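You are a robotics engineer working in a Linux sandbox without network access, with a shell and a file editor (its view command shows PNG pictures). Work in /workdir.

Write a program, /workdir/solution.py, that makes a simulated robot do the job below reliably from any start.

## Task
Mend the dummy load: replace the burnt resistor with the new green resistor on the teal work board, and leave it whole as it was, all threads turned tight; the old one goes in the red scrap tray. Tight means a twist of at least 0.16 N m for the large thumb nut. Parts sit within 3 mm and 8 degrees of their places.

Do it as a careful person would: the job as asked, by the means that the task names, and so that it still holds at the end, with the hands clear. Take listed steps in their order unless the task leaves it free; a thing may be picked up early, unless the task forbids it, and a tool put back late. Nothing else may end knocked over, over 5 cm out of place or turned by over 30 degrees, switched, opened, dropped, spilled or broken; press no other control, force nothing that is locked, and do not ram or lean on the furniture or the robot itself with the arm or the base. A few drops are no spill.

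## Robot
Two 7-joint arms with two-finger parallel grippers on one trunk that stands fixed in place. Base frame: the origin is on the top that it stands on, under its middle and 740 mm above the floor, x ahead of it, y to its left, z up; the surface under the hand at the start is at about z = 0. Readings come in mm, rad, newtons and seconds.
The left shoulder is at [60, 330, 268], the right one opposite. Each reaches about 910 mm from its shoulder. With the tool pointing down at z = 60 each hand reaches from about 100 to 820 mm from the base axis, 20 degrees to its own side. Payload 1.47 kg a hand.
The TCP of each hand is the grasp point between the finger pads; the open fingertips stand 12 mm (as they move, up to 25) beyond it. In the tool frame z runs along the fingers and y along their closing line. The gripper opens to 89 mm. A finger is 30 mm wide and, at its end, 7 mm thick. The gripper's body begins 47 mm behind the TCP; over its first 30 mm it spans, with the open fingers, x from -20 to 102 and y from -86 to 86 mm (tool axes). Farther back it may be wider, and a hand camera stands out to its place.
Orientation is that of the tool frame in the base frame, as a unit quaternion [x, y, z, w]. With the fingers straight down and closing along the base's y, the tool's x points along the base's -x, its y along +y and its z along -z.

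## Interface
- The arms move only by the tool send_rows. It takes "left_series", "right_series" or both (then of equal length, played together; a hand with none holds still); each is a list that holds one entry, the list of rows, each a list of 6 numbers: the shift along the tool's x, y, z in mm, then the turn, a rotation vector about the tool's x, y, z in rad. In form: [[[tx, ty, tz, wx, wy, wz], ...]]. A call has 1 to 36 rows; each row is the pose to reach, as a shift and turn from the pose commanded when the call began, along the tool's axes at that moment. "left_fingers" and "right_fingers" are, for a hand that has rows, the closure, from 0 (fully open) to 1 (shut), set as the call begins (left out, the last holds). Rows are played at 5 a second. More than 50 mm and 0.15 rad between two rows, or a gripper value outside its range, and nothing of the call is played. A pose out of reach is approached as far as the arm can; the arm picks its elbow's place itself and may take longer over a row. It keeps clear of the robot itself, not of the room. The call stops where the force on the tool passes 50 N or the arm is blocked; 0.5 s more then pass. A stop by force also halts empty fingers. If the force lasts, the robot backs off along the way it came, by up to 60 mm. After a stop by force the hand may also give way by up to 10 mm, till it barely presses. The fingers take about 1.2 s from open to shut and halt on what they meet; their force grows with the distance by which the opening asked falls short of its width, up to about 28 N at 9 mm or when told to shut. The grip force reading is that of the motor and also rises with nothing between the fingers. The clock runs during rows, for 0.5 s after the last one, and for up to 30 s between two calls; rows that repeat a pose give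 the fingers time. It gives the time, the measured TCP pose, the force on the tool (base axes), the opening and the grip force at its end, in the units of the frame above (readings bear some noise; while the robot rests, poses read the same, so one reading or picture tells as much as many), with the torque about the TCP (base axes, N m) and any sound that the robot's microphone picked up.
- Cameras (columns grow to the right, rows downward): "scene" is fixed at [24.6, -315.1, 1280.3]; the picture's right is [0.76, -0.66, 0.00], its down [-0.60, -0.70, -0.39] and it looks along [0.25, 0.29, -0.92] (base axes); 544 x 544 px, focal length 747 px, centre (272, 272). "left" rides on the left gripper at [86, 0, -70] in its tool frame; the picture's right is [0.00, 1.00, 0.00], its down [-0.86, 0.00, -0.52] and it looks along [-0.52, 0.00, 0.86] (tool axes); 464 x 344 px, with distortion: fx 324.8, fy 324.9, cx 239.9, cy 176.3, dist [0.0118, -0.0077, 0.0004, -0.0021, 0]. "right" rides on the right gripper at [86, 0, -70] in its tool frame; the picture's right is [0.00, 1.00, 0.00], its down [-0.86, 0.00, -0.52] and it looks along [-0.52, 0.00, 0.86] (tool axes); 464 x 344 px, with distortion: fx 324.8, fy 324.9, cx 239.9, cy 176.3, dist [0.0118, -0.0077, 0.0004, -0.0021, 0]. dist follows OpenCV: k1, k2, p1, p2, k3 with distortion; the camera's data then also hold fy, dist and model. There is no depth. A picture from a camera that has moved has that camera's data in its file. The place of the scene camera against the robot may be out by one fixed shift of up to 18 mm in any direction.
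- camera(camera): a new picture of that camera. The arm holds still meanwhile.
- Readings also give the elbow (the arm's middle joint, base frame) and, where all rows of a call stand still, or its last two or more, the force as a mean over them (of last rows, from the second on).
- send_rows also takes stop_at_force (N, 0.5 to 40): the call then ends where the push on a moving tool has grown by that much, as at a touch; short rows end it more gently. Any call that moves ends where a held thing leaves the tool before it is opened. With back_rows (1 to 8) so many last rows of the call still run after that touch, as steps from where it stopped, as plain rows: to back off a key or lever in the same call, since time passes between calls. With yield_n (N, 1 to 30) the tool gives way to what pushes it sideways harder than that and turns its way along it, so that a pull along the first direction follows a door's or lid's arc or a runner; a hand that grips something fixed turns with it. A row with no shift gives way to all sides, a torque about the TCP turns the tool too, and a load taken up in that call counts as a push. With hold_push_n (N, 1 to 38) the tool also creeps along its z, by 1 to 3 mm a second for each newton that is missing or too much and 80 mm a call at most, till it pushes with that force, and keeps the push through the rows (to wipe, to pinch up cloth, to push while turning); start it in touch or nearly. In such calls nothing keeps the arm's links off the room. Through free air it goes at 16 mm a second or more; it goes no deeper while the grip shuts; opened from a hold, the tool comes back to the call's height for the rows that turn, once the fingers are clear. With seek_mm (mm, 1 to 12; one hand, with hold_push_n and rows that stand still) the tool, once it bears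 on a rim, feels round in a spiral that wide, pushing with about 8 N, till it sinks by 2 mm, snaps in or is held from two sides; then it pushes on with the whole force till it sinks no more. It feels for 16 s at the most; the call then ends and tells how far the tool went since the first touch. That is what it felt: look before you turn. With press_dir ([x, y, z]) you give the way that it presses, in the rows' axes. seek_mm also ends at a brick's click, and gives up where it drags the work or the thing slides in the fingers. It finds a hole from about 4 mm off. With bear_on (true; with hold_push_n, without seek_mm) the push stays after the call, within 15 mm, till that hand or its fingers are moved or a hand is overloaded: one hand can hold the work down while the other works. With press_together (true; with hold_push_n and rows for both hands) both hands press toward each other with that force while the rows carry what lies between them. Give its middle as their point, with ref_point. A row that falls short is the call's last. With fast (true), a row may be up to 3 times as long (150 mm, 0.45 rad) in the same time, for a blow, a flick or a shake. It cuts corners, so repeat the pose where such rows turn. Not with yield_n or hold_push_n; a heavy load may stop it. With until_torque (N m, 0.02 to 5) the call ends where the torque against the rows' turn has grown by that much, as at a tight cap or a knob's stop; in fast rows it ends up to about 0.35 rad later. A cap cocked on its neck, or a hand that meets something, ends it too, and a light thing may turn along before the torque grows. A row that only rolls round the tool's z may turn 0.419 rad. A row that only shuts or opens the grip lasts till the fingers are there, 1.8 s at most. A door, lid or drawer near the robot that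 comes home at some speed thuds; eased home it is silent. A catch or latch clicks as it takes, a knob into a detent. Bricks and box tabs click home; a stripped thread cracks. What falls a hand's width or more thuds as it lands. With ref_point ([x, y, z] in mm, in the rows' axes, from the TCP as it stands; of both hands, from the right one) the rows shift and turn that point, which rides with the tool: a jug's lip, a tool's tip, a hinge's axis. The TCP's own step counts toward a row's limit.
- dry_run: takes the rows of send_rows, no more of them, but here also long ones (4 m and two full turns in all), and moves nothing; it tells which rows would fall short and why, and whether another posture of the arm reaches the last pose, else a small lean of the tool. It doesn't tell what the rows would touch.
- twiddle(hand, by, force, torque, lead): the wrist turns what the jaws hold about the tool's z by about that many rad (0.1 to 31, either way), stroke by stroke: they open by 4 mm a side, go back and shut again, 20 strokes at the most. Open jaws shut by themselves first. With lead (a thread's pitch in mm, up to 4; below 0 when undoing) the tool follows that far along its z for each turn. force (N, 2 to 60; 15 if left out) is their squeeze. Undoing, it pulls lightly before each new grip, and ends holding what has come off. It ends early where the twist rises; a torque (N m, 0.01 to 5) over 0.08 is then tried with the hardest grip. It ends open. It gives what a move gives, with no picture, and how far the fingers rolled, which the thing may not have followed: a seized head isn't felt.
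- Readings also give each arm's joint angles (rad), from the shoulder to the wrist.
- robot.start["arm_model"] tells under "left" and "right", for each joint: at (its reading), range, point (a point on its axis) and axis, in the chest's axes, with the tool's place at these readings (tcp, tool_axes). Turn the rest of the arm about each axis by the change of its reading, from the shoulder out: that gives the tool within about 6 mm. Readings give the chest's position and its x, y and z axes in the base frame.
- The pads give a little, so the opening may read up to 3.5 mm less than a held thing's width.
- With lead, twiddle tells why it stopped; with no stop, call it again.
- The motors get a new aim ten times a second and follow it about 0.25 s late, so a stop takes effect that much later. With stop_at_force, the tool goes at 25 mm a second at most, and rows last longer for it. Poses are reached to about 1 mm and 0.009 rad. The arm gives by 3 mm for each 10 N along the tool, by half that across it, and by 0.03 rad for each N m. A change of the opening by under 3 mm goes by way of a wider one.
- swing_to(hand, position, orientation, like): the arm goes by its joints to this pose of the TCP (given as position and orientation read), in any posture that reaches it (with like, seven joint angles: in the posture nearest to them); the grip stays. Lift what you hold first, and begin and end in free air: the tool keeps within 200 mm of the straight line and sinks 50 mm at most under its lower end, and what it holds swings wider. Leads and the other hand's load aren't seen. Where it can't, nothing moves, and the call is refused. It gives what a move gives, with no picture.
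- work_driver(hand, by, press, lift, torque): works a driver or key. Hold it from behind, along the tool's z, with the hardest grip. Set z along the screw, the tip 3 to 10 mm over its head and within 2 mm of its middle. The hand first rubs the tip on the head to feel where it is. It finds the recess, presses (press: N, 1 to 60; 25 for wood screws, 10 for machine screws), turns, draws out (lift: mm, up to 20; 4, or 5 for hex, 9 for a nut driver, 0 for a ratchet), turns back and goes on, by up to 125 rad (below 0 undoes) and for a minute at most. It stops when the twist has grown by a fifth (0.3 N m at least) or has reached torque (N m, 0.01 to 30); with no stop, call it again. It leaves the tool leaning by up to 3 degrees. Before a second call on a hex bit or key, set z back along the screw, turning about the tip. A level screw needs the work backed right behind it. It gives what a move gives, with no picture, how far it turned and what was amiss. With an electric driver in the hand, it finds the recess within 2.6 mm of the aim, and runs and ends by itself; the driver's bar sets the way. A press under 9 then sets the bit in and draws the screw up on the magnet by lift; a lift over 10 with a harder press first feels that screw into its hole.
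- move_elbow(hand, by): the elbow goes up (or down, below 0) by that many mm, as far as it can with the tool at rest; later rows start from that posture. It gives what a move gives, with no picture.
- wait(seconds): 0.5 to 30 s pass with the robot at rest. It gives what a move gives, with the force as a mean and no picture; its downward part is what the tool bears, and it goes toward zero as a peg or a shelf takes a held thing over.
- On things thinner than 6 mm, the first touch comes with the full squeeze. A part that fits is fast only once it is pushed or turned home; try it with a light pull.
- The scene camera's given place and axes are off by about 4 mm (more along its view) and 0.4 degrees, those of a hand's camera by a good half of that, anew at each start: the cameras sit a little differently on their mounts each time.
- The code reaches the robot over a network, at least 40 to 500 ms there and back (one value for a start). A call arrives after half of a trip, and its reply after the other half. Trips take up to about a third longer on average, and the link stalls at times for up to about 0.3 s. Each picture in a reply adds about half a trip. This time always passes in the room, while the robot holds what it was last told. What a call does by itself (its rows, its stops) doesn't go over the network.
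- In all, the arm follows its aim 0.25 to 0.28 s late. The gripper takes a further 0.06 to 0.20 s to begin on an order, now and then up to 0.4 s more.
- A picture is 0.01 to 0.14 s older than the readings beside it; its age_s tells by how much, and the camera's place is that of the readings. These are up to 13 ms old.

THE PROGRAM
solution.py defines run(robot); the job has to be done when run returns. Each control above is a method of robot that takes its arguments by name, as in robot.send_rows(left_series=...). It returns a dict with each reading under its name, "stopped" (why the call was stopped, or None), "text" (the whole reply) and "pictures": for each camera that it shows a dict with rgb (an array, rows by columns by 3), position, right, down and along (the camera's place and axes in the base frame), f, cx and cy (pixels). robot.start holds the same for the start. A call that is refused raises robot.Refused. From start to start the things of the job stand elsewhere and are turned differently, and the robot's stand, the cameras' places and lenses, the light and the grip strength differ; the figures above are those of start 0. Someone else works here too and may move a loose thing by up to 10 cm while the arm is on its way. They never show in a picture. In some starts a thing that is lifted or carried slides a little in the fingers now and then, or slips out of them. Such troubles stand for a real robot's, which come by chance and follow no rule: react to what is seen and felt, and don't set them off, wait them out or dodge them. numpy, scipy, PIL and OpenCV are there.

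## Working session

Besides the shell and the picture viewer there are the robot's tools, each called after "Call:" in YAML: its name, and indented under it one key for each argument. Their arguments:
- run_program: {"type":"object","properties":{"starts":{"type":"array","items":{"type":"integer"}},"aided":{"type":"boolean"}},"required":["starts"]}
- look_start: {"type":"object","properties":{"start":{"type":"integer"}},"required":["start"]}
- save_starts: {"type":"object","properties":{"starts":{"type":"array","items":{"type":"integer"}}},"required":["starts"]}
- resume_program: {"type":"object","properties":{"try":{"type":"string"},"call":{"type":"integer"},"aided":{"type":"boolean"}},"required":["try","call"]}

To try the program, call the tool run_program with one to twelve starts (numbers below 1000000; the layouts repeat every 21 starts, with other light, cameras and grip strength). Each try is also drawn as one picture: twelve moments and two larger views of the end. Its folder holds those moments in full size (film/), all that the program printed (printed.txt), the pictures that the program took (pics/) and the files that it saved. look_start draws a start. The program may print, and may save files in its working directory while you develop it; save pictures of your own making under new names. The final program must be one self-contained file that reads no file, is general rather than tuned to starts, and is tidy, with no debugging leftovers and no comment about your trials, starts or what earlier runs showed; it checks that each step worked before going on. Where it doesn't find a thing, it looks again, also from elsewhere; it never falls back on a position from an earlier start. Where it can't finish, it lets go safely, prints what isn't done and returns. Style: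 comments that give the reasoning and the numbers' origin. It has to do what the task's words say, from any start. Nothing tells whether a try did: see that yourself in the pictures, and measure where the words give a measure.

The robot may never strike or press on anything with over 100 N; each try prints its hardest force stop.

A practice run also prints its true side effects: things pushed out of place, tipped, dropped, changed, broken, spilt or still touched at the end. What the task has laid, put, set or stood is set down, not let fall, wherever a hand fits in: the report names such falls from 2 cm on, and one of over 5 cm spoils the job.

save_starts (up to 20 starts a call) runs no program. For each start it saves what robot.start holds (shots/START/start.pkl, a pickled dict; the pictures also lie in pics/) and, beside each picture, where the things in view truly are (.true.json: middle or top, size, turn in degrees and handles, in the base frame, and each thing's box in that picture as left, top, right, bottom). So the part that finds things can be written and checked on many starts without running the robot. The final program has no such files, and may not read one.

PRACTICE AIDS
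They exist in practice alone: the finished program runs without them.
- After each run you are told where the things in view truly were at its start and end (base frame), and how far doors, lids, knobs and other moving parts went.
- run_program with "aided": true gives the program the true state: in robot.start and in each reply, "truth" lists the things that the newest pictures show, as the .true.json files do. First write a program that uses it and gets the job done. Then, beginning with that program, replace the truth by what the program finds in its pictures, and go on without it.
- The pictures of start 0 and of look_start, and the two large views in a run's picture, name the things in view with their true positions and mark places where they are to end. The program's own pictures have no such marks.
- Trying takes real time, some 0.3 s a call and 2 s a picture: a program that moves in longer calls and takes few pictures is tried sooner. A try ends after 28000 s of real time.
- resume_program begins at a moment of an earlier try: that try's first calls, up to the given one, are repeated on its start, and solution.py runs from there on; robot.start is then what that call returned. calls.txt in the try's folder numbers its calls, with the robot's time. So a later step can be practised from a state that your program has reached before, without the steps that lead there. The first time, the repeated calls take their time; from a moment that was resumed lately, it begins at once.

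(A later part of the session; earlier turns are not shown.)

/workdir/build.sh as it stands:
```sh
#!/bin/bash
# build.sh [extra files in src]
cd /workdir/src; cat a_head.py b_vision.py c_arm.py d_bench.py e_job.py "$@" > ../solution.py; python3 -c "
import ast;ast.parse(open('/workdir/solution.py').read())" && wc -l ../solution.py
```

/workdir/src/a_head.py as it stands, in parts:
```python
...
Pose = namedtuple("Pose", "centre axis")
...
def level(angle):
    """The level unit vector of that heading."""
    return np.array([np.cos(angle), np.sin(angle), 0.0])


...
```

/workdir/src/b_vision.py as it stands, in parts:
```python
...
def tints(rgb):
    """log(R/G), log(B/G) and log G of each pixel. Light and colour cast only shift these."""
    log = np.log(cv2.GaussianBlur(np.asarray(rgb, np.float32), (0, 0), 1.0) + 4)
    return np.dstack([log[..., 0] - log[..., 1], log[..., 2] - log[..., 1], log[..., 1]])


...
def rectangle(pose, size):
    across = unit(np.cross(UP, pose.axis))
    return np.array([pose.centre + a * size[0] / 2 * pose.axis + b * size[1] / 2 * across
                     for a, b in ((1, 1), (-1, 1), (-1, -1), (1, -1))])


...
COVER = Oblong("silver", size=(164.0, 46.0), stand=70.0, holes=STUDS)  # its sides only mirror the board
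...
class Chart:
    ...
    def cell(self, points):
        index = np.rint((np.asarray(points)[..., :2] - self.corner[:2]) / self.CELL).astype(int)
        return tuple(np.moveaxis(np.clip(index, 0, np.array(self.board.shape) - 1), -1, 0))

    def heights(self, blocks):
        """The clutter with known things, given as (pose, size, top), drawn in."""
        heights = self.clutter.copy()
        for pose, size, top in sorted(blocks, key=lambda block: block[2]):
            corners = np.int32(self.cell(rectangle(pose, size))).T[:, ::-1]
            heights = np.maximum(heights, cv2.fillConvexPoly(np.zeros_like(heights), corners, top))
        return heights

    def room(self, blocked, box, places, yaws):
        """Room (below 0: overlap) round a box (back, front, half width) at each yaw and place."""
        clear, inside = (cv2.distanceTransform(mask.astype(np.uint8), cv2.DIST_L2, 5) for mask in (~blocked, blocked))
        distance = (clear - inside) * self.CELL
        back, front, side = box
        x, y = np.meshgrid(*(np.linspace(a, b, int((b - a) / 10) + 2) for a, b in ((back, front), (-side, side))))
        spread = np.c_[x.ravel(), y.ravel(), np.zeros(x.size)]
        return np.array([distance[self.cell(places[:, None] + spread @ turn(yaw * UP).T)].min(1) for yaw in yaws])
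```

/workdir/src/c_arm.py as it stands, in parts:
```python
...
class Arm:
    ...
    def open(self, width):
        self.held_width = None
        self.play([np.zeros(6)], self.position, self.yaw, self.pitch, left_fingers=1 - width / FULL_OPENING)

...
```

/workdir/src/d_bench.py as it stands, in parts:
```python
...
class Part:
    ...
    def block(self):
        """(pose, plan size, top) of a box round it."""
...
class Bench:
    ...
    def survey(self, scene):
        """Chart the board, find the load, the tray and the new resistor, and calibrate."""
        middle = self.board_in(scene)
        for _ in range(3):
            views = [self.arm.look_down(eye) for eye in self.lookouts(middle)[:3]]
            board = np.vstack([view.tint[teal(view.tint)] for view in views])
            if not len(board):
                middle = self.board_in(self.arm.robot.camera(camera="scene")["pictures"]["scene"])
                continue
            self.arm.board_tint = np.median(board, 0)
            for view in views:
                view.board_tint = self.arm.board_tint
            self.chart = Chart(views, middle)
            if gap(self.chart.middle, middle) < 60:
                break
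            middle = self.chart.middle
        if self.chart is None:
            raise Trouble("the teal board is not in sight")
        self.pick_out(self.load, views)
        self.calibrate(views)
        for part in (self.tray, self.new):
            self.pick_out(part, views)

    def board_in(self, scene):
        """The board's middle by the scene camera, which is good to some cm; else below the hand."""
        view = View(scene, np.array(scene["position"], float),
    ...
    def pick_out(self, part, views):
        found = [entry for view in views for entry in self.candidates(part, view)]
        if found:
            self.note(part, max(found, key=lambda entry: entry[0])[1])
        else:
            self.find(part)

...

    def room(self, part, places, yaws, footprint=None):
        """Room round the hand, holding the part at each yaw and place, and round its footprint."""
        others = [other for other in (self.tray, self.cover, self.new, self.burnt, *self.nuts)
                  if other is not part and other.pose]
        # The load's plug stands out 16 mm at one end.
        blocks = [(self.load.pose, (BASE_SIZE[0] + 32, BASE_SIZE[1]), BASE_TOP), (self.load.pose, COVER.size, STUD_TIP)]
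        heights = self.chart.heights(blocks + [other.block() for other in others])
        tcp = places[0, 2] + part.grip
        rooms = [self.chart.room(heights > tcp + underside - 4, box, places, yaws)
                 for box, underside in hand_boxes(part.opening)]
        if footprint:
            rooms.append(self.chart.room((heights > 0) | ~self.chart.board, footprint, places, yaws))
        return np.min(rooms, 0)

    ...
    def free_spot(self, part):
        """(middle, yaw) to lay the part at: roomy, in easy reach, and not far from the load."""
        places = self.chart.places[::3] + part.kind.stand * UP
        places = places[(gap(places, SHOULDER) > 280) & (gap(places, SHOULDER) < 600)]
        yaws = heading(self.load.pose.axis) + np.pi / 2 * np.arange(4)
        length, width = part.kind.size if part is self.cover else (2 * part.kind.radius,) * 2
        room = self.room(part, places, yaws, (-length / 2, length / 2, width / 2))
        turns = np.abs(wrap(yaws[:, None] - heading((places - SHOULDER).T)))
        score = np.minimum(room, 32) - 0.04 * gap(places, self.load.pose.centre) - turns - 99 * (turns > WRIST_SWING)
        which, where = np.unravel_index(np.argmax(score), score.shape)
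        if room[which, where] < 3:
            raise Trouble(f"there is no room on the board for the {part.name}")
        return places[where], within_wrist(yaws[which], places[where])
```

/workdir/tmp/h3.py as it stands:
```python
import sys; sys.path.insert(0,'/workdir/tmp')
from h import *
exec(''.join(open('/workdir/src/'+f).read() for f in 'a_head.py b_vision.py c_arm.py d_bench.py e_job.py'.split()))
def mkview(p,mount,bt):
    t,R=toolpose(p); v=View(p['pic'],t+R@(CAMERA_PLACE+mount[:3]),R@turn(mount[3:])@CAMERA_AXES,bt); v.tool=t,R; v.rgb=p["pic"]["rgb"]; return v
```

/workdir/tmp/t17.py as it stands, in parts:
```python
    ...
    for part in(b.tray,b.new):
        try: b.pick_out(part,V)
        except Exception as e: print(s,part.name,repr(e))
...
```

View /workdir/tmp/m.png

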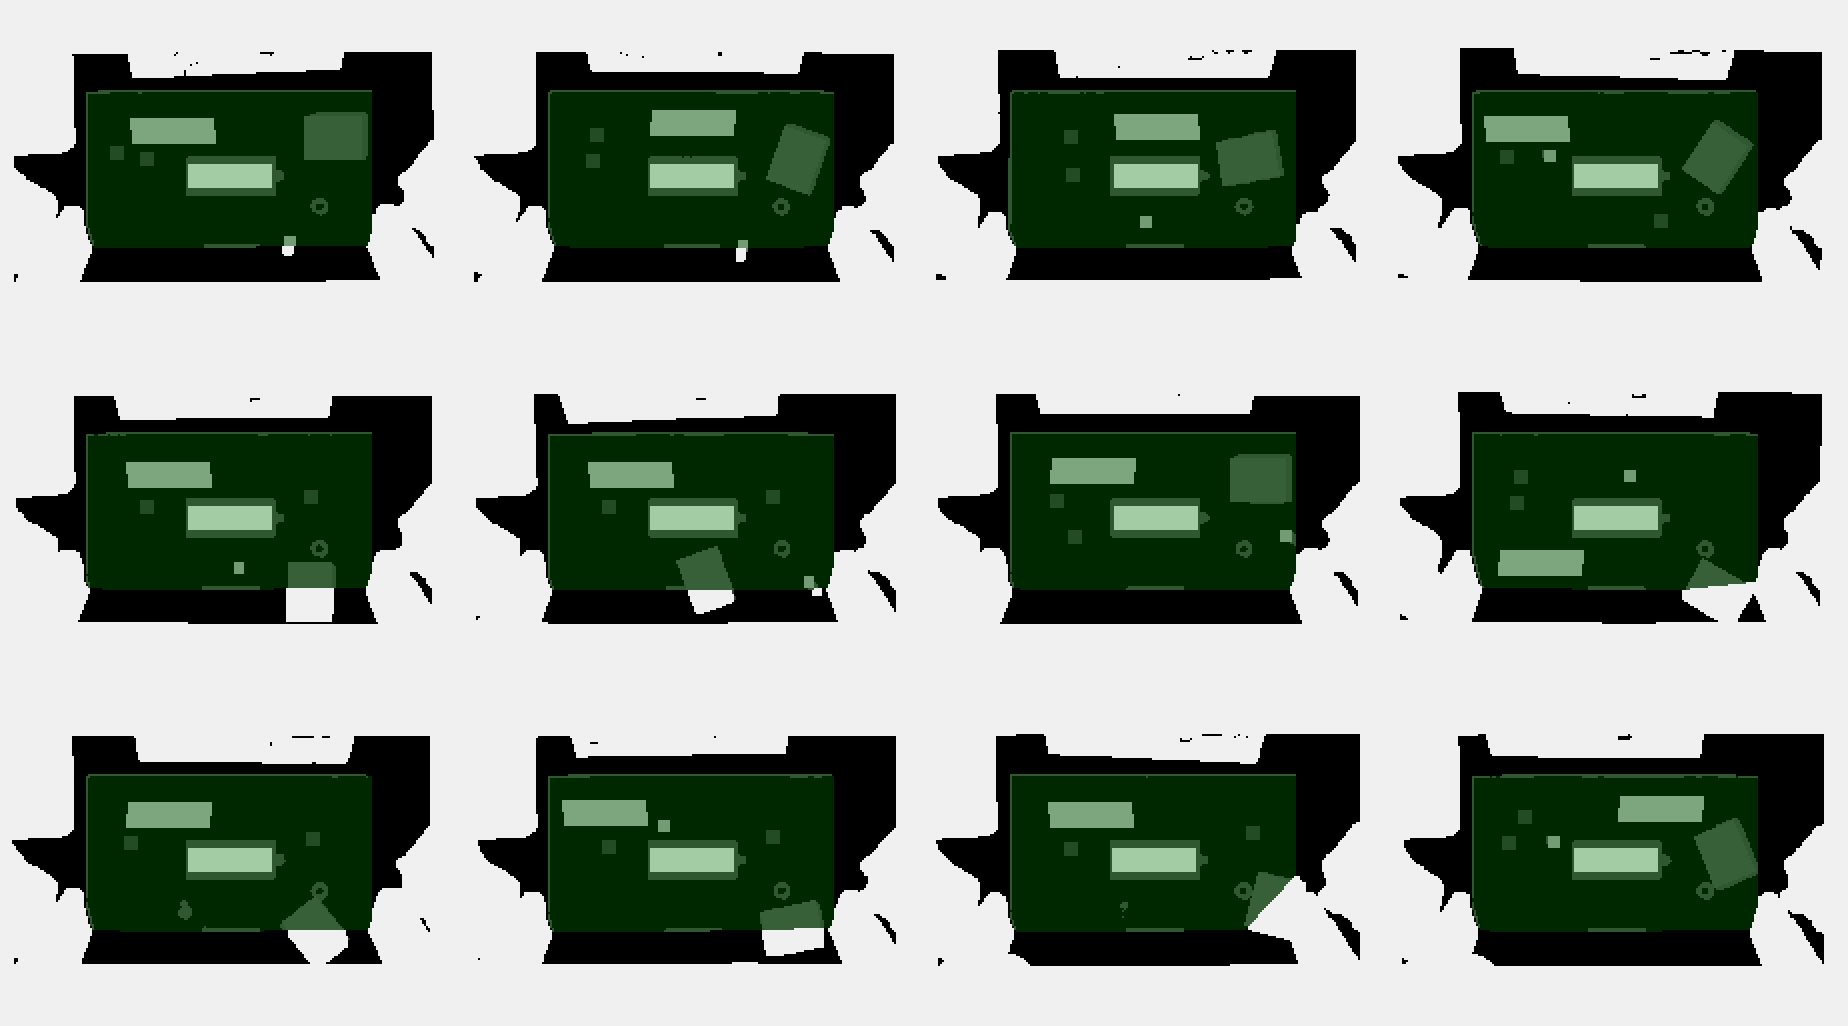

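```bash
cd /workdir/src; python3 - <<'EOF'
s=open('b_vision.py').read()
old=s[s.index('    def heights(self, blocks):'):s.index('    def room(self, blocked')]
new='''    def area(self, pose, size):
        corners = np.array(self.cell(rectangle(pose, size))[::-1], np.int32).T.copy()
        return cv2.fillConvexPoly(np.zeros(self.board.shape, np.uint8), corners, 1) > 0

    def explain(self, pose, size):
        """A part at the board's edge overhangs or hides some table; that is no clutter."""
        self.clutter[self.area(pose, np.add(size, 80)) & ~self.board] = 0

    def heights(self, blocks):
        """The clutter with known things, given as (pose, size, top), drawn in."""
        return np.max([self.clutter] + [top * self.area(pose, size) for pose, size, top in blocks], 0)

'''
s=s.replace(old,new).replace("distance = (clear - inside) * self.CELL","distance = np.clip(clear - inside, -50, 50) * self.CELL")
open('b_vision.py','w').write(s)
s=open('d_bench.py').read()
s=s.replace('''            self.pick_out(part, views)

    def board_in''','''            self.pick_out(part, views)
            self.chart.explain(*part.block()[:2])

    def board_in''')
s=s.replace('''    def room(self, part, places, yaws, footprint=None):''','''    def room(self, part, places, yaws, footprint=None, reserved=()):''')
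s=s.replace("heights = self.chart.heights(blocks + [other.block() for other in others])","heights = self.chart.heights([*blocks, *reserved, *(other.block() for other in others)])")
s=s.replace('''        room = self.room(part, places, yaws, (-length / 2, length / 2, width / 2))
''','''        reserved = []
        if part in self.nuts and self.socket is None:  # the cover comes off next, and needs the most room
            centre, yaw = self.free_spot(self.cover)
            reserved = [(Pose(centre, level(yaw)), COVER.size, centre[2])]
        room = self.room(part, places, yaws, (-length / 2, length / 2, width / 2), reserved)
''')
open('d_bench.py','w').write(s)
EOF
cd ../tmp; sed -i 's/try: b.pick_out(part,V)/try: b.pick_out(part,V); b.chart.explain(*part.block()[:2])/' t17.py; python3 t17.py | sed 's/np.float32//g'; ../build.sh z_dev.py
```

```text
0 [15.08  4.43] [-0.05  0.12] [([-2.0, -192.0], 0, (20.0)), ([90.0, -64.0], 0, (16.0)), ([2.0, 184.0], 0, (32.0))] 0.2 3.0 3.0
1 [14.62  4.11] [-0.01  0.14] [([50.0, 244.0], -90, (24.0)), ([90.0, 8.0], 0, (16.0)), ([54.0, 176.0], 0, (32.0))] 0.1 2.7 -0.0
2 [14.16  5.06] [ 0.12 -0.06] [([-90.0, -64.0], -180, (16.0)), ([42.0, 240.0], -90, (20.0)), ([2.0, 176.0], 0, (28.0))] 0.2 2.2 -29.0
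3 [14.56  3.66] [-0.13  0.17] [([-90.0, -88.0], -180, (20.0)), ([-90.0, -28.0], -180, (16.0)), ([-10.0, 196.0], 0, (24.0))] 0.1 2.1 -88.0
4 [14.83  4.64] [0.17 0.29] [([42.0, -160.0], -90, (32.0)), ([-10.0, -188.0], 0, (20.0)), ([2.0, 184.0], 0, (32.0))] 0.1 2.0 -90.0
5 [13.97  4.34] [-0.1   0.06] [([42.0, -160.0], -90, (32.0)), ([86.0, 4.0], 0, (12.0)), ([2.0, 184.0], 0, (32.0))] 0.1 2.9 63.0
6 [14.28  4.18] [ 0.42 -0.39] [([42.0, 240.0], -90, (28.0)), ([90.0, 0.0], 0, (16.0)), ([46.0, 172.0], 0, (30.0))] 0.2 3.1 59.0
7 [16.22  4.05] [0.16 0.2 ] [([50.0, 244.0], -90, (24.0)), ([90.0, 56.0], 0, (16.0)), ([54.0, 176.0], 0, (32.0))] 0.1 2.3 -167.0
8 new resistor AttributeError("'NoneType' object has no attribute 'travel'")
8 [15.22  4.2 ] [0.08 0.28] [([42.0, -164.0], -90, (32.0)), ([54.0, 244.0], -90, (24.0)), ([46.0, 176.0], 0, (30.0))] 0.1 2.2 
9 [15.14  5.07] [0.19 0.18] [([26.0, 168.0], 90, (32.0)), ([18.0, -200.0], 0, (33.0)), ([94.0, -136.0], -90, (32.0))] 0.1 2.4 1.0
10 new resistor AttributeError("'NoneType' object has no attribute 'travel'")
10 [18.71 12.75] [0.04 0.31] [([42.0, -160.0], -90, (32.0)), ([98.0, -188.0], -180, (24.0)), ([14.0, 184.0], 0, (32.0))] 0.1 2.3 
11 [14.98  4.62] [-0.24  0.32] [([-90.0, -4.0], -180, (16.0)), ([86.0, -92.0], 0, (16.0)), ([94.0, 180.0], -90, (24.0))] 0.1 2.2 15.0
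1320 ../solution.py
```

Call:
run_program:
  starts: [0,8,10]
  aided: true

```text
start 0: the program ran to its end; ended at 663 s after 367 calls; force stops 0; side effects: none; picture: runs/010_start0/film.png
truly, at the start (base frame, mm): green resistor middle [233.0, -31.0, 41.0], turned -142.0 degrees; vented cover middle [364.0, 86.0, 68.0], turned -90.0 degrees; large thumb nut middle [364.0, 129.0, 110.0], turned -90.0 degrees; large thumb nut middle [364.0, 43.0, 110.0], turned -90.0 degrees; red scrap tray top [439.0, -119.0, 13.0], turned 90.0 degrees; red scrap tray middle [439.0, -119.0, 22.0], turned -90.0 degrees; dummy load base middle [364.0, 78.0, 64.0], turned -90.0 degrees; teal work board middle [374.0, 86.0, 12.0], turned -90.0 degrees; green t-shirt middle [328.0, -368.0, 42.0], its own corners (two of the hem, then the upper outer ends) [[292.0, -247.0, 2.0], [195.0, -401.0, 11.0], [265.0, -426.0, 11.0], [342.0, -315.0, 1.0]], the middle of its top edge [277.0, -473.0, 8.0], 12% lying open; dummy load leaflet middle [661.0, 74.0, 133.0], turned -87.0 degrees
truly, at the end (base frame, mm): vented cover middle [364.0, 87.0, 68.0], turned -90.0 degrees; large thumb nut middle [364.0, 129.0, 110.0], turned -127.0 degrees; large thumb nut middle [364.0, 43.0, 110.0], turned 57.0 degrees; burnt resistor middle [440.0, -119.0, 45.0], turned -90.0 degrees; red scrap tray top [439.0, -119.0, 13.0], turned 90.0 degrees; dummy load base middle [364.0, 78.0, 64.0], turned -90.0 degrees; teal work board middle [374.0, 86.0, 12.0], turned -90.0 degrees; red scrap tray middle [439.0, -119.0, 22.0], turned -90.0 degrees; dummy load leaflet middle [661.0, 74.0, 133.0], turned -87.0 degrees
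The dummy load is mended, and the burnt resistor is in the scrap tray.
wall 788 sim 663 pics 57

start 8: the program ran to its end; ended at 757 s after 379 calls; force stops 0; side effects: none; picture: runs/010_start8/film.png
truly, at the start (base frame, mm): green resistor middle [275.0, 130.0, 41.0], turned 28.0 degrees; vented cover middle [364.0, 36.0, 68.0], turned -90.0 degrees; large thumb nut middle [364.0, 79.0, 110.0], turned -90.0 degrees; large thumb nut middle [364.0, -7.0, 110.0], turned -90.0 degrees; red scrap tray top [221.0, -134.0, 13.0], turned 38.0 degrees; dummy load leaflet middle [651.0, 7.0, 133.0], turned -90.0 degrees; dummy load base middle [364.0, 28.0, 64.0], turned -90.0 degrees; teal work board middle [374.0, 36.0, 12.0], turned -90.0 degrees; red scrap tray middle [221.0, -134.0, 22.0], turned -142.0 degrees; green t-shirt middle [329.0, -418.0, 42.0], its own corners (two of the hem, then the upper outer ends) [[293.0, -297.0, 2.0], [195.0, -451.0, 11.0], [265.0, -476.0, 11.0], [343.0, -364.0, 1.0]], the middle of its top edge [277.0, -523.0, 8.0], 12% lying open; orange t-shirt middle [278.0, 498.0, 51.0], its own corners (two of the hem, then the upper outer ends) [[279.0, 584.0, 1.0], [250.0, 546.0, 2.0], [187.0, 420.0, 1.0], [207.0, 564.0, 1.0]], the middle of its top edge [241.0, 444.0, 77.0], 11% lying open; folded blue t-shirt middle [582.0, 487.0, 29.0], turned -89.0 degrees; folded blue t-shirt middle [588.0, 494.0, 10.0], turned -91.0 degrees
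truly, at the end (base frame, mm): vented cover middle [364.0, 37.0, 68.0], turned -90.0 degrees; large thumb nut middle [364.0, 79.0, 110.0], turned -48.0 degrees; large thumb nut middle [364.0, -7.0, 110.0], turned -121.0 degrees; burnt resistor middle [221.0, -134.0, 45.0], turned -142.0 degrees; red scrap tray top [221.0, -134.0, 13.0], turned 38.0 degrees; dummy load base middle [364.0, 28.0, 64.0], turned -90.0 degrees; teal work board middle [374.0, 36.0, 12.0], turned -90.0 degrees; red scrap tray middle [221.0, -134.0, 22.0], turned -142.0 degrees; dummy load leaflet middle [651.0, 7.0, 133.0], turned -90.0 degrees
The dummy load is mended, and the burnt resistor is in the scrap tray.
wall 845 sim 757 pics 59

start 10: the program ran to its end; ended at 648 s after 381 calls; force stops 0; side effects: none; picture: runs/010_start10/film.png
truly, at the start (base frame, mm): green resistor middle [224.0, 97.0, 41.0], turned 153.0 degrees; vented cover middle [314.0, 36.0, 68.0], turned -90.0 degrees; large thumb nut middle [314.0, 79.0, 110.0], turned -90.0 degrees; large thumb nut middle [314.0, -7.0, 110.0], turned -90.0 degrees; red scrap tray top [223.0, -205.0, 13.0], turned 166.0 degrees; red scrap tray middle [223.0, -205.0, 22.0], turned -14.0 degrees; dummy load base middle [314.0, 28.0, 64.0], turned -90.0 degrees; dummy load leaflet middle [608.0, 31.0, 133.0], turned -92.0 degrees; teal work board middle [324.0, 36.0, 12.0], turned -90.0 degrees; green t-shirt middle [279.0, -418.0, 42.0], its own corners (two of the hem, then the upper outer ends) [[243.0, -297.0, 2.0], [145.0, -451.0, 11.0], [215.0, -476.0, 11.0], [293.0, -364.0, 1.0]], the middle of its top edge [227.0, -523.0, 8.0], 12% lying open; folded blue t-shirt middle [532.0, 487.0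, 29.0], turned -89.0 degrees; orange t-shirt middle [228.0, 498.0, 51.0], its own corners (two of the hem, then the upper outer ends) [[229.0, 584.0, 1.0], [200.0, 546.0, 2.0], [137.0, 420.0, 1.0], [157.0, 564.0, 1.0]], the middle of its top edge [191.0, 444.0, 77.0], 11% lying open; folded blue t-shirt middle [538.0, 494.0, 10.0], turned -91.0 degrees
truly, at the end (base frame, mm): green resistor middle [314.0, 98.0, 65.0], turned -90.0 degrees; green resistor middle [314.0, 60.0, 65.0], turned -90.0 degrees; green resistor middle [227.0, -49.0, 41.0], turned -91.0 degrees; green resistor middle [314.0, -26.0, 65.0], turned -90.0 degrees; vented cover middle [347.0, 214.0, 44.0], turned 0.0 degrees; large thumb nut middle [219.0, 2.0, 16.0], turned 10.0 degrees; burnt resistor middle [221.0, -205.0, 45.0], turned -14.0 degrees; red scrap tray top [223.0, -205.0, 13.0], turned 166.0 degrees; dummy load base middle [314.0, 28.0, 64.0], turned -90.0 degrees; teal work board middle [324.0, 36.0, 12.0], turned -90.0 degrees; red scrap tray middle [223.0, -205.0, 22.0], turned -14.0 degrees; dummy load leaflet middle [608.0, 31.0, 133.0], turned -92.0 degrees; green t-shirt middle [279.0, -418.0, 42.0], its own corners (two of the hem, then the upper outer ends) [[243.0, -297.0, 2.0], [145.0, -451.0, 11.0], [215.0, -476.0, 11.0], [293.0, -364.0, 1.0]], the middle of its top edge [227.0, -523.0, 8.0], 12% lying open
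The new resistor: it sits askew in the fingers. Trying again.
The new resistor: it sits askew in the fingers. Trying again.
The new resistor: it would not go home. Trying again.
The new resistor: it sits askew in the fingers. Trying again.
The new resistor: it sits askew in the fingers. Trying again.
Stopped: the new resistor did not get there in 5 tries. Not done: plug in the new resistor; put the cover back; screw on and tighten the first nut; screw on and tighten the second nut; check the finished work.
wall 734 sim 648 pics 75
```

```bash
cd /workdir; ls; wc -l src/*; cat src/a_head.py src/b_vision.py
```

```text
build.sh
pics
runs
shots
solution.py
src
start0
tmp
   79 src/a_head.py
  357 src/b_vision.py
  193 src/c_arm.py
  316 src/d_bench.py
  305 src/e_job.py
   70 src/z_dev.py
 1320 total
"""Mend the dummy load: swap its burnt resistor for the new one and close it up again.

The left arm does the work, guided by its own camera; the right one is parked.
    1. Survey the board, and calibrate the hand camera on the load's two thumb nuts.
    2. Undo both nuts, lift off the cover, and lay them on free spots of the board.
    3. Tell the burnt resistor by its colour, pull it, and stand it in the scrap tray.
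    4. Plug in the new one, put the cover back, run both nuts down and tighten them.
Things get moved and grips can slip, so every part is looked at again until the fingers shut on
it, is measured in the hand before it is put anywhere, and is sought anew if it is lost.

Units are mm, rad, N and N m; places are in the base frame. Sizes and heights were measured on
the parts; where the parts stand is always taken from the pictures.
"""
import contextlib
from collections import namedtuple

import cv2
import numpy as np
from scipy.optimize import least_squares
from scipy.spatial.transform import Rotation

UP = np.array([0.0, 0.0, 1.0])

# Heights above the table top.
BOARD_TOP = 9.0
TRAY_FLOOR = 13.0
BASE_TOP = 33.0       # the load's black base: resistors and cover stand on it
SOCKET_RIM = 45.0
COVER_TOP = 103.0
STUD_TIP = 119.0

# The load's plan: offsets along its length from its middle.
BASE_SIZE = (180.0, 76.0)
STUDS = (-43.0, 43.0)
SOCKETS = (-62.0, -24.0, 24.0, 62.0)
THREAD_LENGTH = 6.0   # a nut rises this far before it comes off, by 1 mm a turn
PITCH = 1.0

# A part's middle, and its axis (round parts) or its long direction (oblong ones).
Pose = namedtuple("Pose", "centre axis")


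class Setback(Exception):
    """A part did not get where it should; another go may do it."""


class Trouble(Exception):
    """A step cannot be finished."""


def turn(vector):
    return Rotation.from_rotvec(vector).as_matrix()


def unit(vector):
    return vector / np.maximum(np.linalg.norm(vector, axis=-1, keepdims=True), 1e-9)


def heading(vector):
    return np.arctan2(vector[1], vector[0])


def level(angle):
    """The level unit vector of that heading."""
    return np.array([np.cos(angle), np.sin(angle), 0.0])


def at_height(point, z):
    return np.array([point[0], point[1], z], float)


def gap(a, b):
    """Distance as seen from above."""
    return np.linalg.norm(np.asarray(a)[..., :2] - np.asarray(b)[..., :2], axis=-1)


def wrap(angle):
    return (angle + np.pi) % (2 * np.pi) - np.pi


# ---------------------------------------------------------------------------------------------
# Pictures
# ---------------------------------------------------------------------------------------------

def tints(rgb):
    """log(R/G), log(B/G) and log G of each pixel. Light and colour cast only shift these."""
    log = np.log(cv2.GaussianBlur(np.asarray(rgb, np.float32), (0, 0), 1.0) + 4)
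    return np.dstack([log[..., 0] - log[..., 1], log[..., 2] - log[..., 1], log[..., 1]])


def teal(tint):
    """The board under any light: about (-0.37, 0); green cloth has far less blue."""
    return (tint[..., 0] < -0.2) & (np.abs(tint[..., 1]) < 0.17)


# Tests on the tints less the board's own. In these terms the table reads (0.41, -0.11), bare
# metal (0.36, 0), brass (0.59, -0.83), the tray (1.1, -0.07), a good resistor (-0.3, -0.43) and
# the burnt one (0.45, -0.1). Brass pales in glare, so its bound slants; that keeps out tan.
COLOURS = {
    "board": lambda r, b, light: (np.abs(r) < 0.14) & (np.abs(b) < 0.1),
    "table": lambda r, b, light: (np.abs(r - 0.41) < 0.08) & (np.abs(b + 0.12) < 0.06) & (light > -0.3),
    "brass": lambda r, b, light: (r > 0.2) & (b < -0.3) & (b < 0.3 - 1.4 * r),
    "green": lambda r, b, light: (r < 0.08) & (b < -0.18),
    "red": lambda r, b, light: (r > 0.75) & (b > -0.3),
    "silver": lambda r, b, light: (np.abs(r - 0.35) < 0.1) & (np.abs(b) < 0.055) & (light > -0.45),
    "black": lambda r, b, light: (np.abs(r - 0.36) < 0.08) & (np.abs(b) < 0.07) & (light < -0.2),
    "brown": lambda r, b, light: (r > 0.41) & (r < 0.8) & (b > -0.35) & (b < -0.03) & (light < 0.15),
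    "burnt": lambda r, b, light: (r > 0.2) & (r < 0.75) & (b > -0.33) & (b < 0.05) & (light < 0.15),
}


class View:
    """A picture with the place and the axes (columns right, down, along) of its camera."""

    def __init__(self, picture, eye, axes, board_tint=None):
        self.eye, self.axes = eye, axes
        self.focal = np.array([picture["f"], picture.get("fy", picture["f"])], float)
        self.middle = np.array([picture["cx"], picture["cy"]], float)
        self.dist = np.array(picture.get("dist", np.zeros(5)), float)
        rgb = np.asarray(picture["rgb"])
        self.size = np.array(rgb.shape[1::-1])
        self.lab = cv2.GaussianBlur(cv2.cvtColor(rgb.astype(np.float32) / 255, cv2.COLOR_RGB2Lab), (0, 0), 0.7)
        self.tint = tints(rgb)
        self.board_tint = board_tint
        self.masks = {}

    def project(self, points):
        local = (np.asarray(points, float) - self.eye) @ self.axes
        x, y = np.moveaxis(local[..., :2] / np.maximum(local[..., 2:], 1), -1, 0)
        k1, k2, p1, p2, k3 = self.dist
        r2 = x * x + y * y
        near = r2 < 1.5  # the lens model only holds inside the picture
        radial = k1 * r2 + k2 * r2 ** 2 + k3 * r2 ** 3
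        dx = x * radial + 2 * p1 * x * y + p2 * (r2 + 2 * x * x)
        dy = y * radial + 2 * p2 * x * y + p1 * (r2 + 2 * y * y)
        return np.stack([x + near * dx, y + near * dy], -1) * self.focal + self.middle

    def on_level(self, pixels, z):
        """Where the rays of these pixels meet the level z."""
        pixels = np.asarray(pixels, float)
        flat = ((pixels - self.middle) / self.focal).reshape(-1, 1, 2)
        flat = cv2.undistortPoints(flat, np.eye(3), self.dist)[:, 0]
        rays = np.c_[flat, np.ones(len(flat))] @ self.axes.T
        return (self.eye + rays * (z - self.eye[2]) / rays[:, 2:]).reshape(pixels.shape[:-1] + (3,))

    def shows(self, pixels, margin=2):
        return np.all((pixels >= margin) & (pixels <= self.size - 1 - margin), axis=-1)

    def mask(self, colour):
        if colour not in self.masks:
            self.masks[colour] = COLOURS[colour](*np.moveaxis(self.tint - self.board_tint, -1, 0))
        return self.masks[colour]

    def has(self, colour, points):
        """Which of these points are in the picture and show that colour."""
        pixels = self.project(points)
        column, row = np.moveaxis(np.clip(np.rint(pixels), 0, self.size - 1).astype(int), -1, 0)
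        return self.mask(colour)[row, column] & self.shows(pixels)

    def blobs(self, colour, thinnest):
        """Outlines of the patches of a colour, with strands under `thinnest` pixels cut off."""
        kernel = cv2.getStructuringElement(cv2.MORPH_ELLIPSE, (thinnest, thinnest))
        mask = cv2.morphologyEx(self.mask(colour).astype(np.uint8), cv2.MORPH_OPEN, kernel)
        outlines, _ = cv2.findContours(mask, cv2.RETR_EXTERNAL, cv2.CHAIN_APPROX_SIMPLE)
        return [outline for outline in outlines if cv2.contourArea(outline) > 25]

    def patch(self, kind, pose):
        """The pixels that would show the part's colour, were it at that pose."""
        patch = np.zeros(self.size[::-1], np.uint8)
        for value, corners in kind.layers(self.eye, pose):
            hull = cv2.convexHull(np.rint(np.clip(self.project(corners), -2000, 2000) * 16).astype(np.int32))
            cv2.fillConvexPoly(patch, hull, value, shift=4)
        return patch

    def match(self, kind, pose):
        """0 to 1: how well the part's colour fills its outline at that pose, and ends there."""
        body = self.patch(kind, pose)
        area = np.count_nonzero(body)
        if area < 25:
            return 0.0
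        rim = 2 * int(0.15 * np.sqrt(area) + 1) + 1
        mask = self.mask(kind.colour)
        inside = np.count_nonzero(mask & (body > 0))
        around = np.count_nonzero(mask & (cv2.dilate(body, np.ones((rim, rim), np.uint8)) > body))
        return inside / (area + around)

    def edges(self, points, tangents, reach):
        """For each point of an outline the colour edge within `reach` pixels across it.

        Returns the edges' pixels, the directions searched, and weights from the contrast.
        """
        pixels = self.project(points)
        along = unit(self.project(points + 0.1 * tangents) - pixels)
        across = along[:, ::-1] * [1, -1]
        steps = np.arange(-reach - 1, reach + 1.01, 0.5)
        profile = 0
        for side in (-1, 0, 1):
            where = (pixels + side * along)[:, None] + steps[:, None] * across[:, None]
            profile = profile + cv2.remap(self.lab, where.astype(np.float32), None, cv2.INTER_LINEAR,
                                          borderMode=cv2.BORDER_REPLICATE) / 3
        slope = np.linalg.norm(profile[:, 2:] - profile[:, :-2], axis=-1)
        before, here, after, steps = slope[:, :-2], slope[:, 1:-1], slope[:, 2:], steps[2:-2]
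        peak = (here >= before) & (here > after)
        best = np.arange(len(peak)), np.argmax(peak * np.sqrt(here) * np.exp(-0.5 * (steps / reach) ** 2), 1)
        a, b, c = before[best], here[best], after[best]
        offset = steps[best[1]] + 0.25 * np.clip((a - c) / np.minimum(a - 2 * b + c, -1e-6), -2, 2)
        # Grain alone makes slopes of about 1 Lab unit a pixel; from 5 on an edge is certain.
        weight = np.clip((b - 1) / 4, 0, 1) * peak[best] * self.shows(pixels, reach / 2 + 2)
        return pixels + offset[:, None] * across, across, weight


def centroid(shape):
    moments = cv2.moments(shape)
    return np.array([moments["m10"], moments["m01"]]) / max(moments["m00"], 1e-9)


def fit(view, outline, pose, shift, tilt=(0, 0, 0), frame=np.eye(3), reaches=(8, 6, 4, 3, 2, 2)):
    """Move a pose until outline(eye, pose) lies on the picture's edges.

    shift (mm) and tilt (degrees) say how far it may be off along and about the axes of `frame`.
    Returns the pose and the share of the outline that found an edge within a pixel.
    """
    slack = np.r_[shift, np.radians(tilt)]
    free = np.diag(slack)[:, slack > 0]

    def posed(x):
        change = free @ x
        return Pose(pose.centre + frame @ change[:3], turn(frame @ change[3:]) @ pose.axis)

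    def drawn(x):
        points, tangents = zip(*outline(view.eye, posed(x)))
        return np.vstack(points), np.vstack(tangents)

    x = np.zeros(free.shape[1])
    for reach in reaches:
        points, tangents = drawn(x)
        edge, across, weight = view.edges(points, tangents, reach)
        miss = np.sum((view.project(points) - edge) * across, 1)
        moved = [np.sum((view.project(drawn(x + 1e-3 * e)[0]) - edge) * across, 1) for e in np.eye(len(x))]
        jacobian = (np.array(moved) - miss).T / 1e-3
        step = np.zeros(len(x))
        for _ in range(8):  # Gauss-Newton, with less and less weight on edges that disagree
            trust = weight / (1 + ((miss + jacobian @ step) / (reach / 4)) ** 2)
            step = np.linalg.solve(jacobian.T @ (trust[:, None] * jacobian) + np.eye(len(x)),
                                   -jacobian.T @ (trust * miss) - x)
        x = x + step
    seen = view.shows(edge)
    return posed(x), np.sum(seen & (weight > 0.3) & (np.abs(miss + jacobian @ step) < 1)) / max(seen.sum(), 1)


# ---------------------------------------------------------------------------------------------
# Shapes. An outline is a list of (points, tangents).
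# ---------------------------------------------------------------------------------------------

def segment(a, b, count):
    return a + (np.arange(count)[:, None] + 0.5) / count * (b - a), np.tile(unit(b - a), (count, 1))


def arc(centre, axis, toward, radius, count, spread=np.pi):
    """The part of a circle that lies within `spread` of the direction `toward`."""
    u = toward + [1e-6, 2e-6, 3e-6]
    u = unit(u - axis * (u @ axis))
    v = np.cross(axis, u)
    angle = (2 * (np.arange(count)[:, None] + 0.5) / count - 1) * spread
    return centre + radius * (np.cos(angle) * u + np.sin(angle) * v), np.cos(angle) * v - np.sin(angle) * u


def rectangle(pose, size):
    across = unit(np.cross(UP, pose.axis))
    return np.array([pose.centre + a * size[0] / 2 * pose.axis + b * size[1] / 2 * across
                     for a, b in ((1, 1), (-1, 1), (-1, -1), (1, -1))])


def sides(pose, size):
    corners = rectangle(pose, size)
    return [segment(corners[i - 1], corners[i], int(size[1 - i % 2] / 5)) for i in range(4)]


class Round:
    """A cylinder whose middle `band` mm are coloured. Upright, its middle is `stand` high."""

    def __init__(self, colour, radius, length, band, stand, bore=0.0):
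        self.colour, self.radius, self.length = colour, radius, length
        self.band, self.stand, self.bore = band, stand, bore
        self.thinnest = 3

    def layers(self, eye, pose):
        """The coloured band, and the nearer end cap that hides some of it."""
        axis = pose.axis if (eye - pose.centre) @ pose.axis > 0 else -pose.axis
        ring = arc(pose.centre, axis, np.ones(3), self.radius, 20)[0]
        far, near, end = (ring + offset / 2 * axis for offset in (-self.band, self.band, self.length))
        layers = [(1, np.vstack([far, near]))]
        return layers + [(0, np.vstack([near, end]))] if self.band < self.length else layers

    def outline(self, eye, pose):
        toward = eye - pose.centre
        axis = pose.axis if toward @ pose.axis > 0 else -pose.axis
        aside = toward - axis * (toward @ axis)
        spread = np.arccos(min(0.99, self.radius / np.linalg.norm(aside + 1e-6)))  # of the side in view
        near, far = pose.centre + axis * self.length / 2, pose.centre - axis * self.length / 2
        lines = [arc(near, axis, aside, self.radius, 36), arc(far, axis, aside, self.radius, 14, spread)]
        for sign in (-1, 1):
            flank = turn(sign * spread * axis) @ unit(aside) * self.radius
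            lines.append(segment(far + flank, near + flank, max(2, int(self.length / 5))))
            if self.band < self.length:
                lines.append(arc(pose.centre + sign * self.band / 2 * axis, axis, aside, self.radius, 14, spread))
        if self.bore:
            lines.append(arc(near, axis, aside, self.bore, 16))
        return lines

    def rests(self, long_way):
        """(height of the middle, axis) of each way it can rest, given its patch's long way."""
        lying = long_way if self.band > 2 * self.radius else np.cross(UP, long_way)
        return [(self.stand, UP), (self.radius, lying)]


class Oblong:
    """A box whose top, and whose sides down to `depth`, are coloured. The pose is its top's."""

    def __init__(self, colour, size, stand, depth=0.0, holes=()):
        self.colour, self.size, self.stand, self.depth, self.holes = colour, size, stand, depth, holes
        self.thinnest = 9

    def layers(self, eye, pose):
        top = rectangle(pose, self.size)
        return [(1, np.vstack([top, top - self.depth * UP]))]

    def outline(self, eye, pose):
        normal = np.cross(pose.axis, unit(np.cross(UP, pose.axis)))
        holes = [arc(pose.centre + offset * pose.axis, normal, pose.axis, 3.75, 16) for offset in self.holes]
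        return sides(pose, self.size) + holes

    def rests(self, long_way):
        return [(self.stand, long_way)]


class OpenLoad(Oblong):
    """The black base, known best by its four brass sockets and the caps above them."""

    def circles(self, pose, offset):
        centre = pose.centre + offset * pose.axis
        return [arc(at_height(centre, SOCKET_RIM), UP, pose.axis, 13.5, 24),
                arc(centre + RESISTOR.length * UP, UP, pose.axis, RESISTOR.radius, 24)]

    def layers(self, eye, pose):
        hidden = [(0, np.vstack([points for points, _ in self.circles(pose, offset)])) for offset in SOCKETS]
        return super().layers(eye, pose) + hidden

    def outline(self, eye, pose):
        return [circle for offset in SOCKETS for circle in self.circles(pose, offset)]


# A nut is seen and held by its knurled disc, which stands on a narrow collar 4.8 mm high.
NUT = Round("brass", radius=12.5, length=9.2, band=9.2, stand=9.4, bore=3.65)
RESISTOR = Round("green", radius=9.5, length=64.0, band=46.0, stand=32.0)
BURNT = Round("burnt", radius=9.5, length=64.0, band=64.0, stand=32.0)
COVER = Oblong("silver", size=(164.0, 46.0), stand=70.0, holes=STUDS)  # its sides only mirror the board
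TRAY = Oblong("red", size=(110.0, 84.0), stand=26.0, depth=26.0)
SHUT_LOAD = Oblong("silver", COVER.size, stand=COVER_TOP - BOARD_TOP)
OPEN_LOAD = OpenLoad("black", BASE_SIZE, stand=BASE_TOP - BOARD_TOP, depth=BASE_TOP - BOARD_TOP)


def sightings(view, kind, floors, may_rest=lambda place, floor: True):
    """Poses that would explain the patches of the kind's colour, the best match first.

    Each patch is tried on each of the floors (heights), in each way that the part can rest.
    """
    found = []
    for blob in view.blobs(kind.colour, kind.thinnest):
        for floor in floors:
            plan = view.on_level(blob[:, 0], floor + kind.stand)[:, :2].astype(np.float32)
            _, (length, width), angle = cv2.minAreaRect(plan)
            for height, axis in kind.rests(level(np.radians(angle + 90 * (width > length)))):
                seen = view.on_level(centroid(blob), floor + height)
                pose = Pose(seen, axis)
                if not may_rest(seen, floor):
                    continue
                # A patch's centroid is not the part's middle, least of all at the picture's
                # edge: shift the pose until its own patch has the centroid that is seen.
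                for _ in range(6):
                    patch = view.patch(kind, pose)
                    if not 0.3 < cv2.contourArea(blob) / max(np.count_nonzero(patch), 1) < 1.8:
                        break
                    pose = Pose(pose.centre + seen - view.on_level(centroid(patch), seen[2]), axis)
                else:
                    found.append((view.match(kind, pose), pose))
    return [pose for match, pose in sorted(found, key=lambda entry: -entry[0]) if match > 0.45]


class Chart:
    """The board and what stands on and round it, as heights on a grid."""

    CELL = 4.0
    LOW, TALL = 30.0, 150.0  # heights assumed for unknown things on the board and beside it

    def __init__(self, views, middle):
        self.corner = at_height(middle - [340, 460, 0], BOARD_TOP)
        rows, columns = np.mgrid[:171, :231]
        points = self.corner + self.CELL * np.dstack([rows, columns, 0 * rows])
        board, table = (np.any([view.has(colour, points) for view in views], 0) for colour in ("board", "table"))
        kernel = np.ones((4, 4), np.uint8)  # thinner strips are edges and shadows
        outlines, _ = cv2.findContours(cv2.morphologyEx(board.astype(np.uint8), cv2.MORPH_OPEN, kernel),
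                                       cv2.RETR_EXTERNAL, cv2.CHAIN_APPROX_SIMPLE)
        if not outlines:
            raise Trouble("the teal board is not in sight")
        hull = cv2.convexHull(max(outlines, key=cv2.contourArea))
        self.board = cv2.fillConvexPoly(np.zeros(board.shape, np.uint8), hull, 1) > 0
        self.places = points[self.board]
        self.middle = self.places.mean(0)
        beside = cv2.morphologyEx((~table & ~self.board).astype(np.uint8), cv2.MORPH_OPEN, kernel)
        self.clutter = np.where(self.board, self.LOW * ~board, self.TALL * beside)

    def cell(self, points):
        index = np.rint((np.asarray(points)[..., :2] - self.corner[:2]) / self.CELL).astype(int)
        return tuple(np.moveaxis(np.clip(index, 0, np.array(self.board.shape) - 1), -1, 0))

    def area(self, pose, size):
        corners = np.array(self.cell(rectangle(pose, size))[::-1], np.int32).T.copy()
        return cv2.fillConvexPoly(np.zeros(self.board.shape, np.uint8), corners, 1) > 0

    def explain(self, pose, size):
        """A part at the board's edge overhangs or hides some table; that is no clutter."""
        self.clutter[self.area(pose, np.add(size, 80)) & ~self.board] = 0

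    def heights(self, blocks):
        """The clutter with known things, given as (pose, size, top), drawn in."""
        return np.max([self.clutter] + [top * self.area(pose, size) for pose, size, top in blocks], 0)

    def room(self, blocked, box, places, yaws):
        """Room (below 0: overlap) round a box (back, front, half width) at each yaw and place."""
        clear, inside = (cv2.distanceTransform(mask.astype(np.uint8), cv2.DIST_L2, 5) for mask in (~blocked, blocked))
        distance = np.clip(clear - inside, -50, 50) * self.CELL
        back, front, side = box
        x, y = np.meshgrid(*(np.linspace(a, b, int((b - a) / 10) + 2) for a, b in ((back, front), (-side, side))))
        spread = np.c_[x.ravel(), y.ravel(), np.zeros(x.size)]
        return np.array([distance[self.cell(places[:, None] + spread @ turn(yaw * UP).T)].min(1) for yaw in yaws])
```

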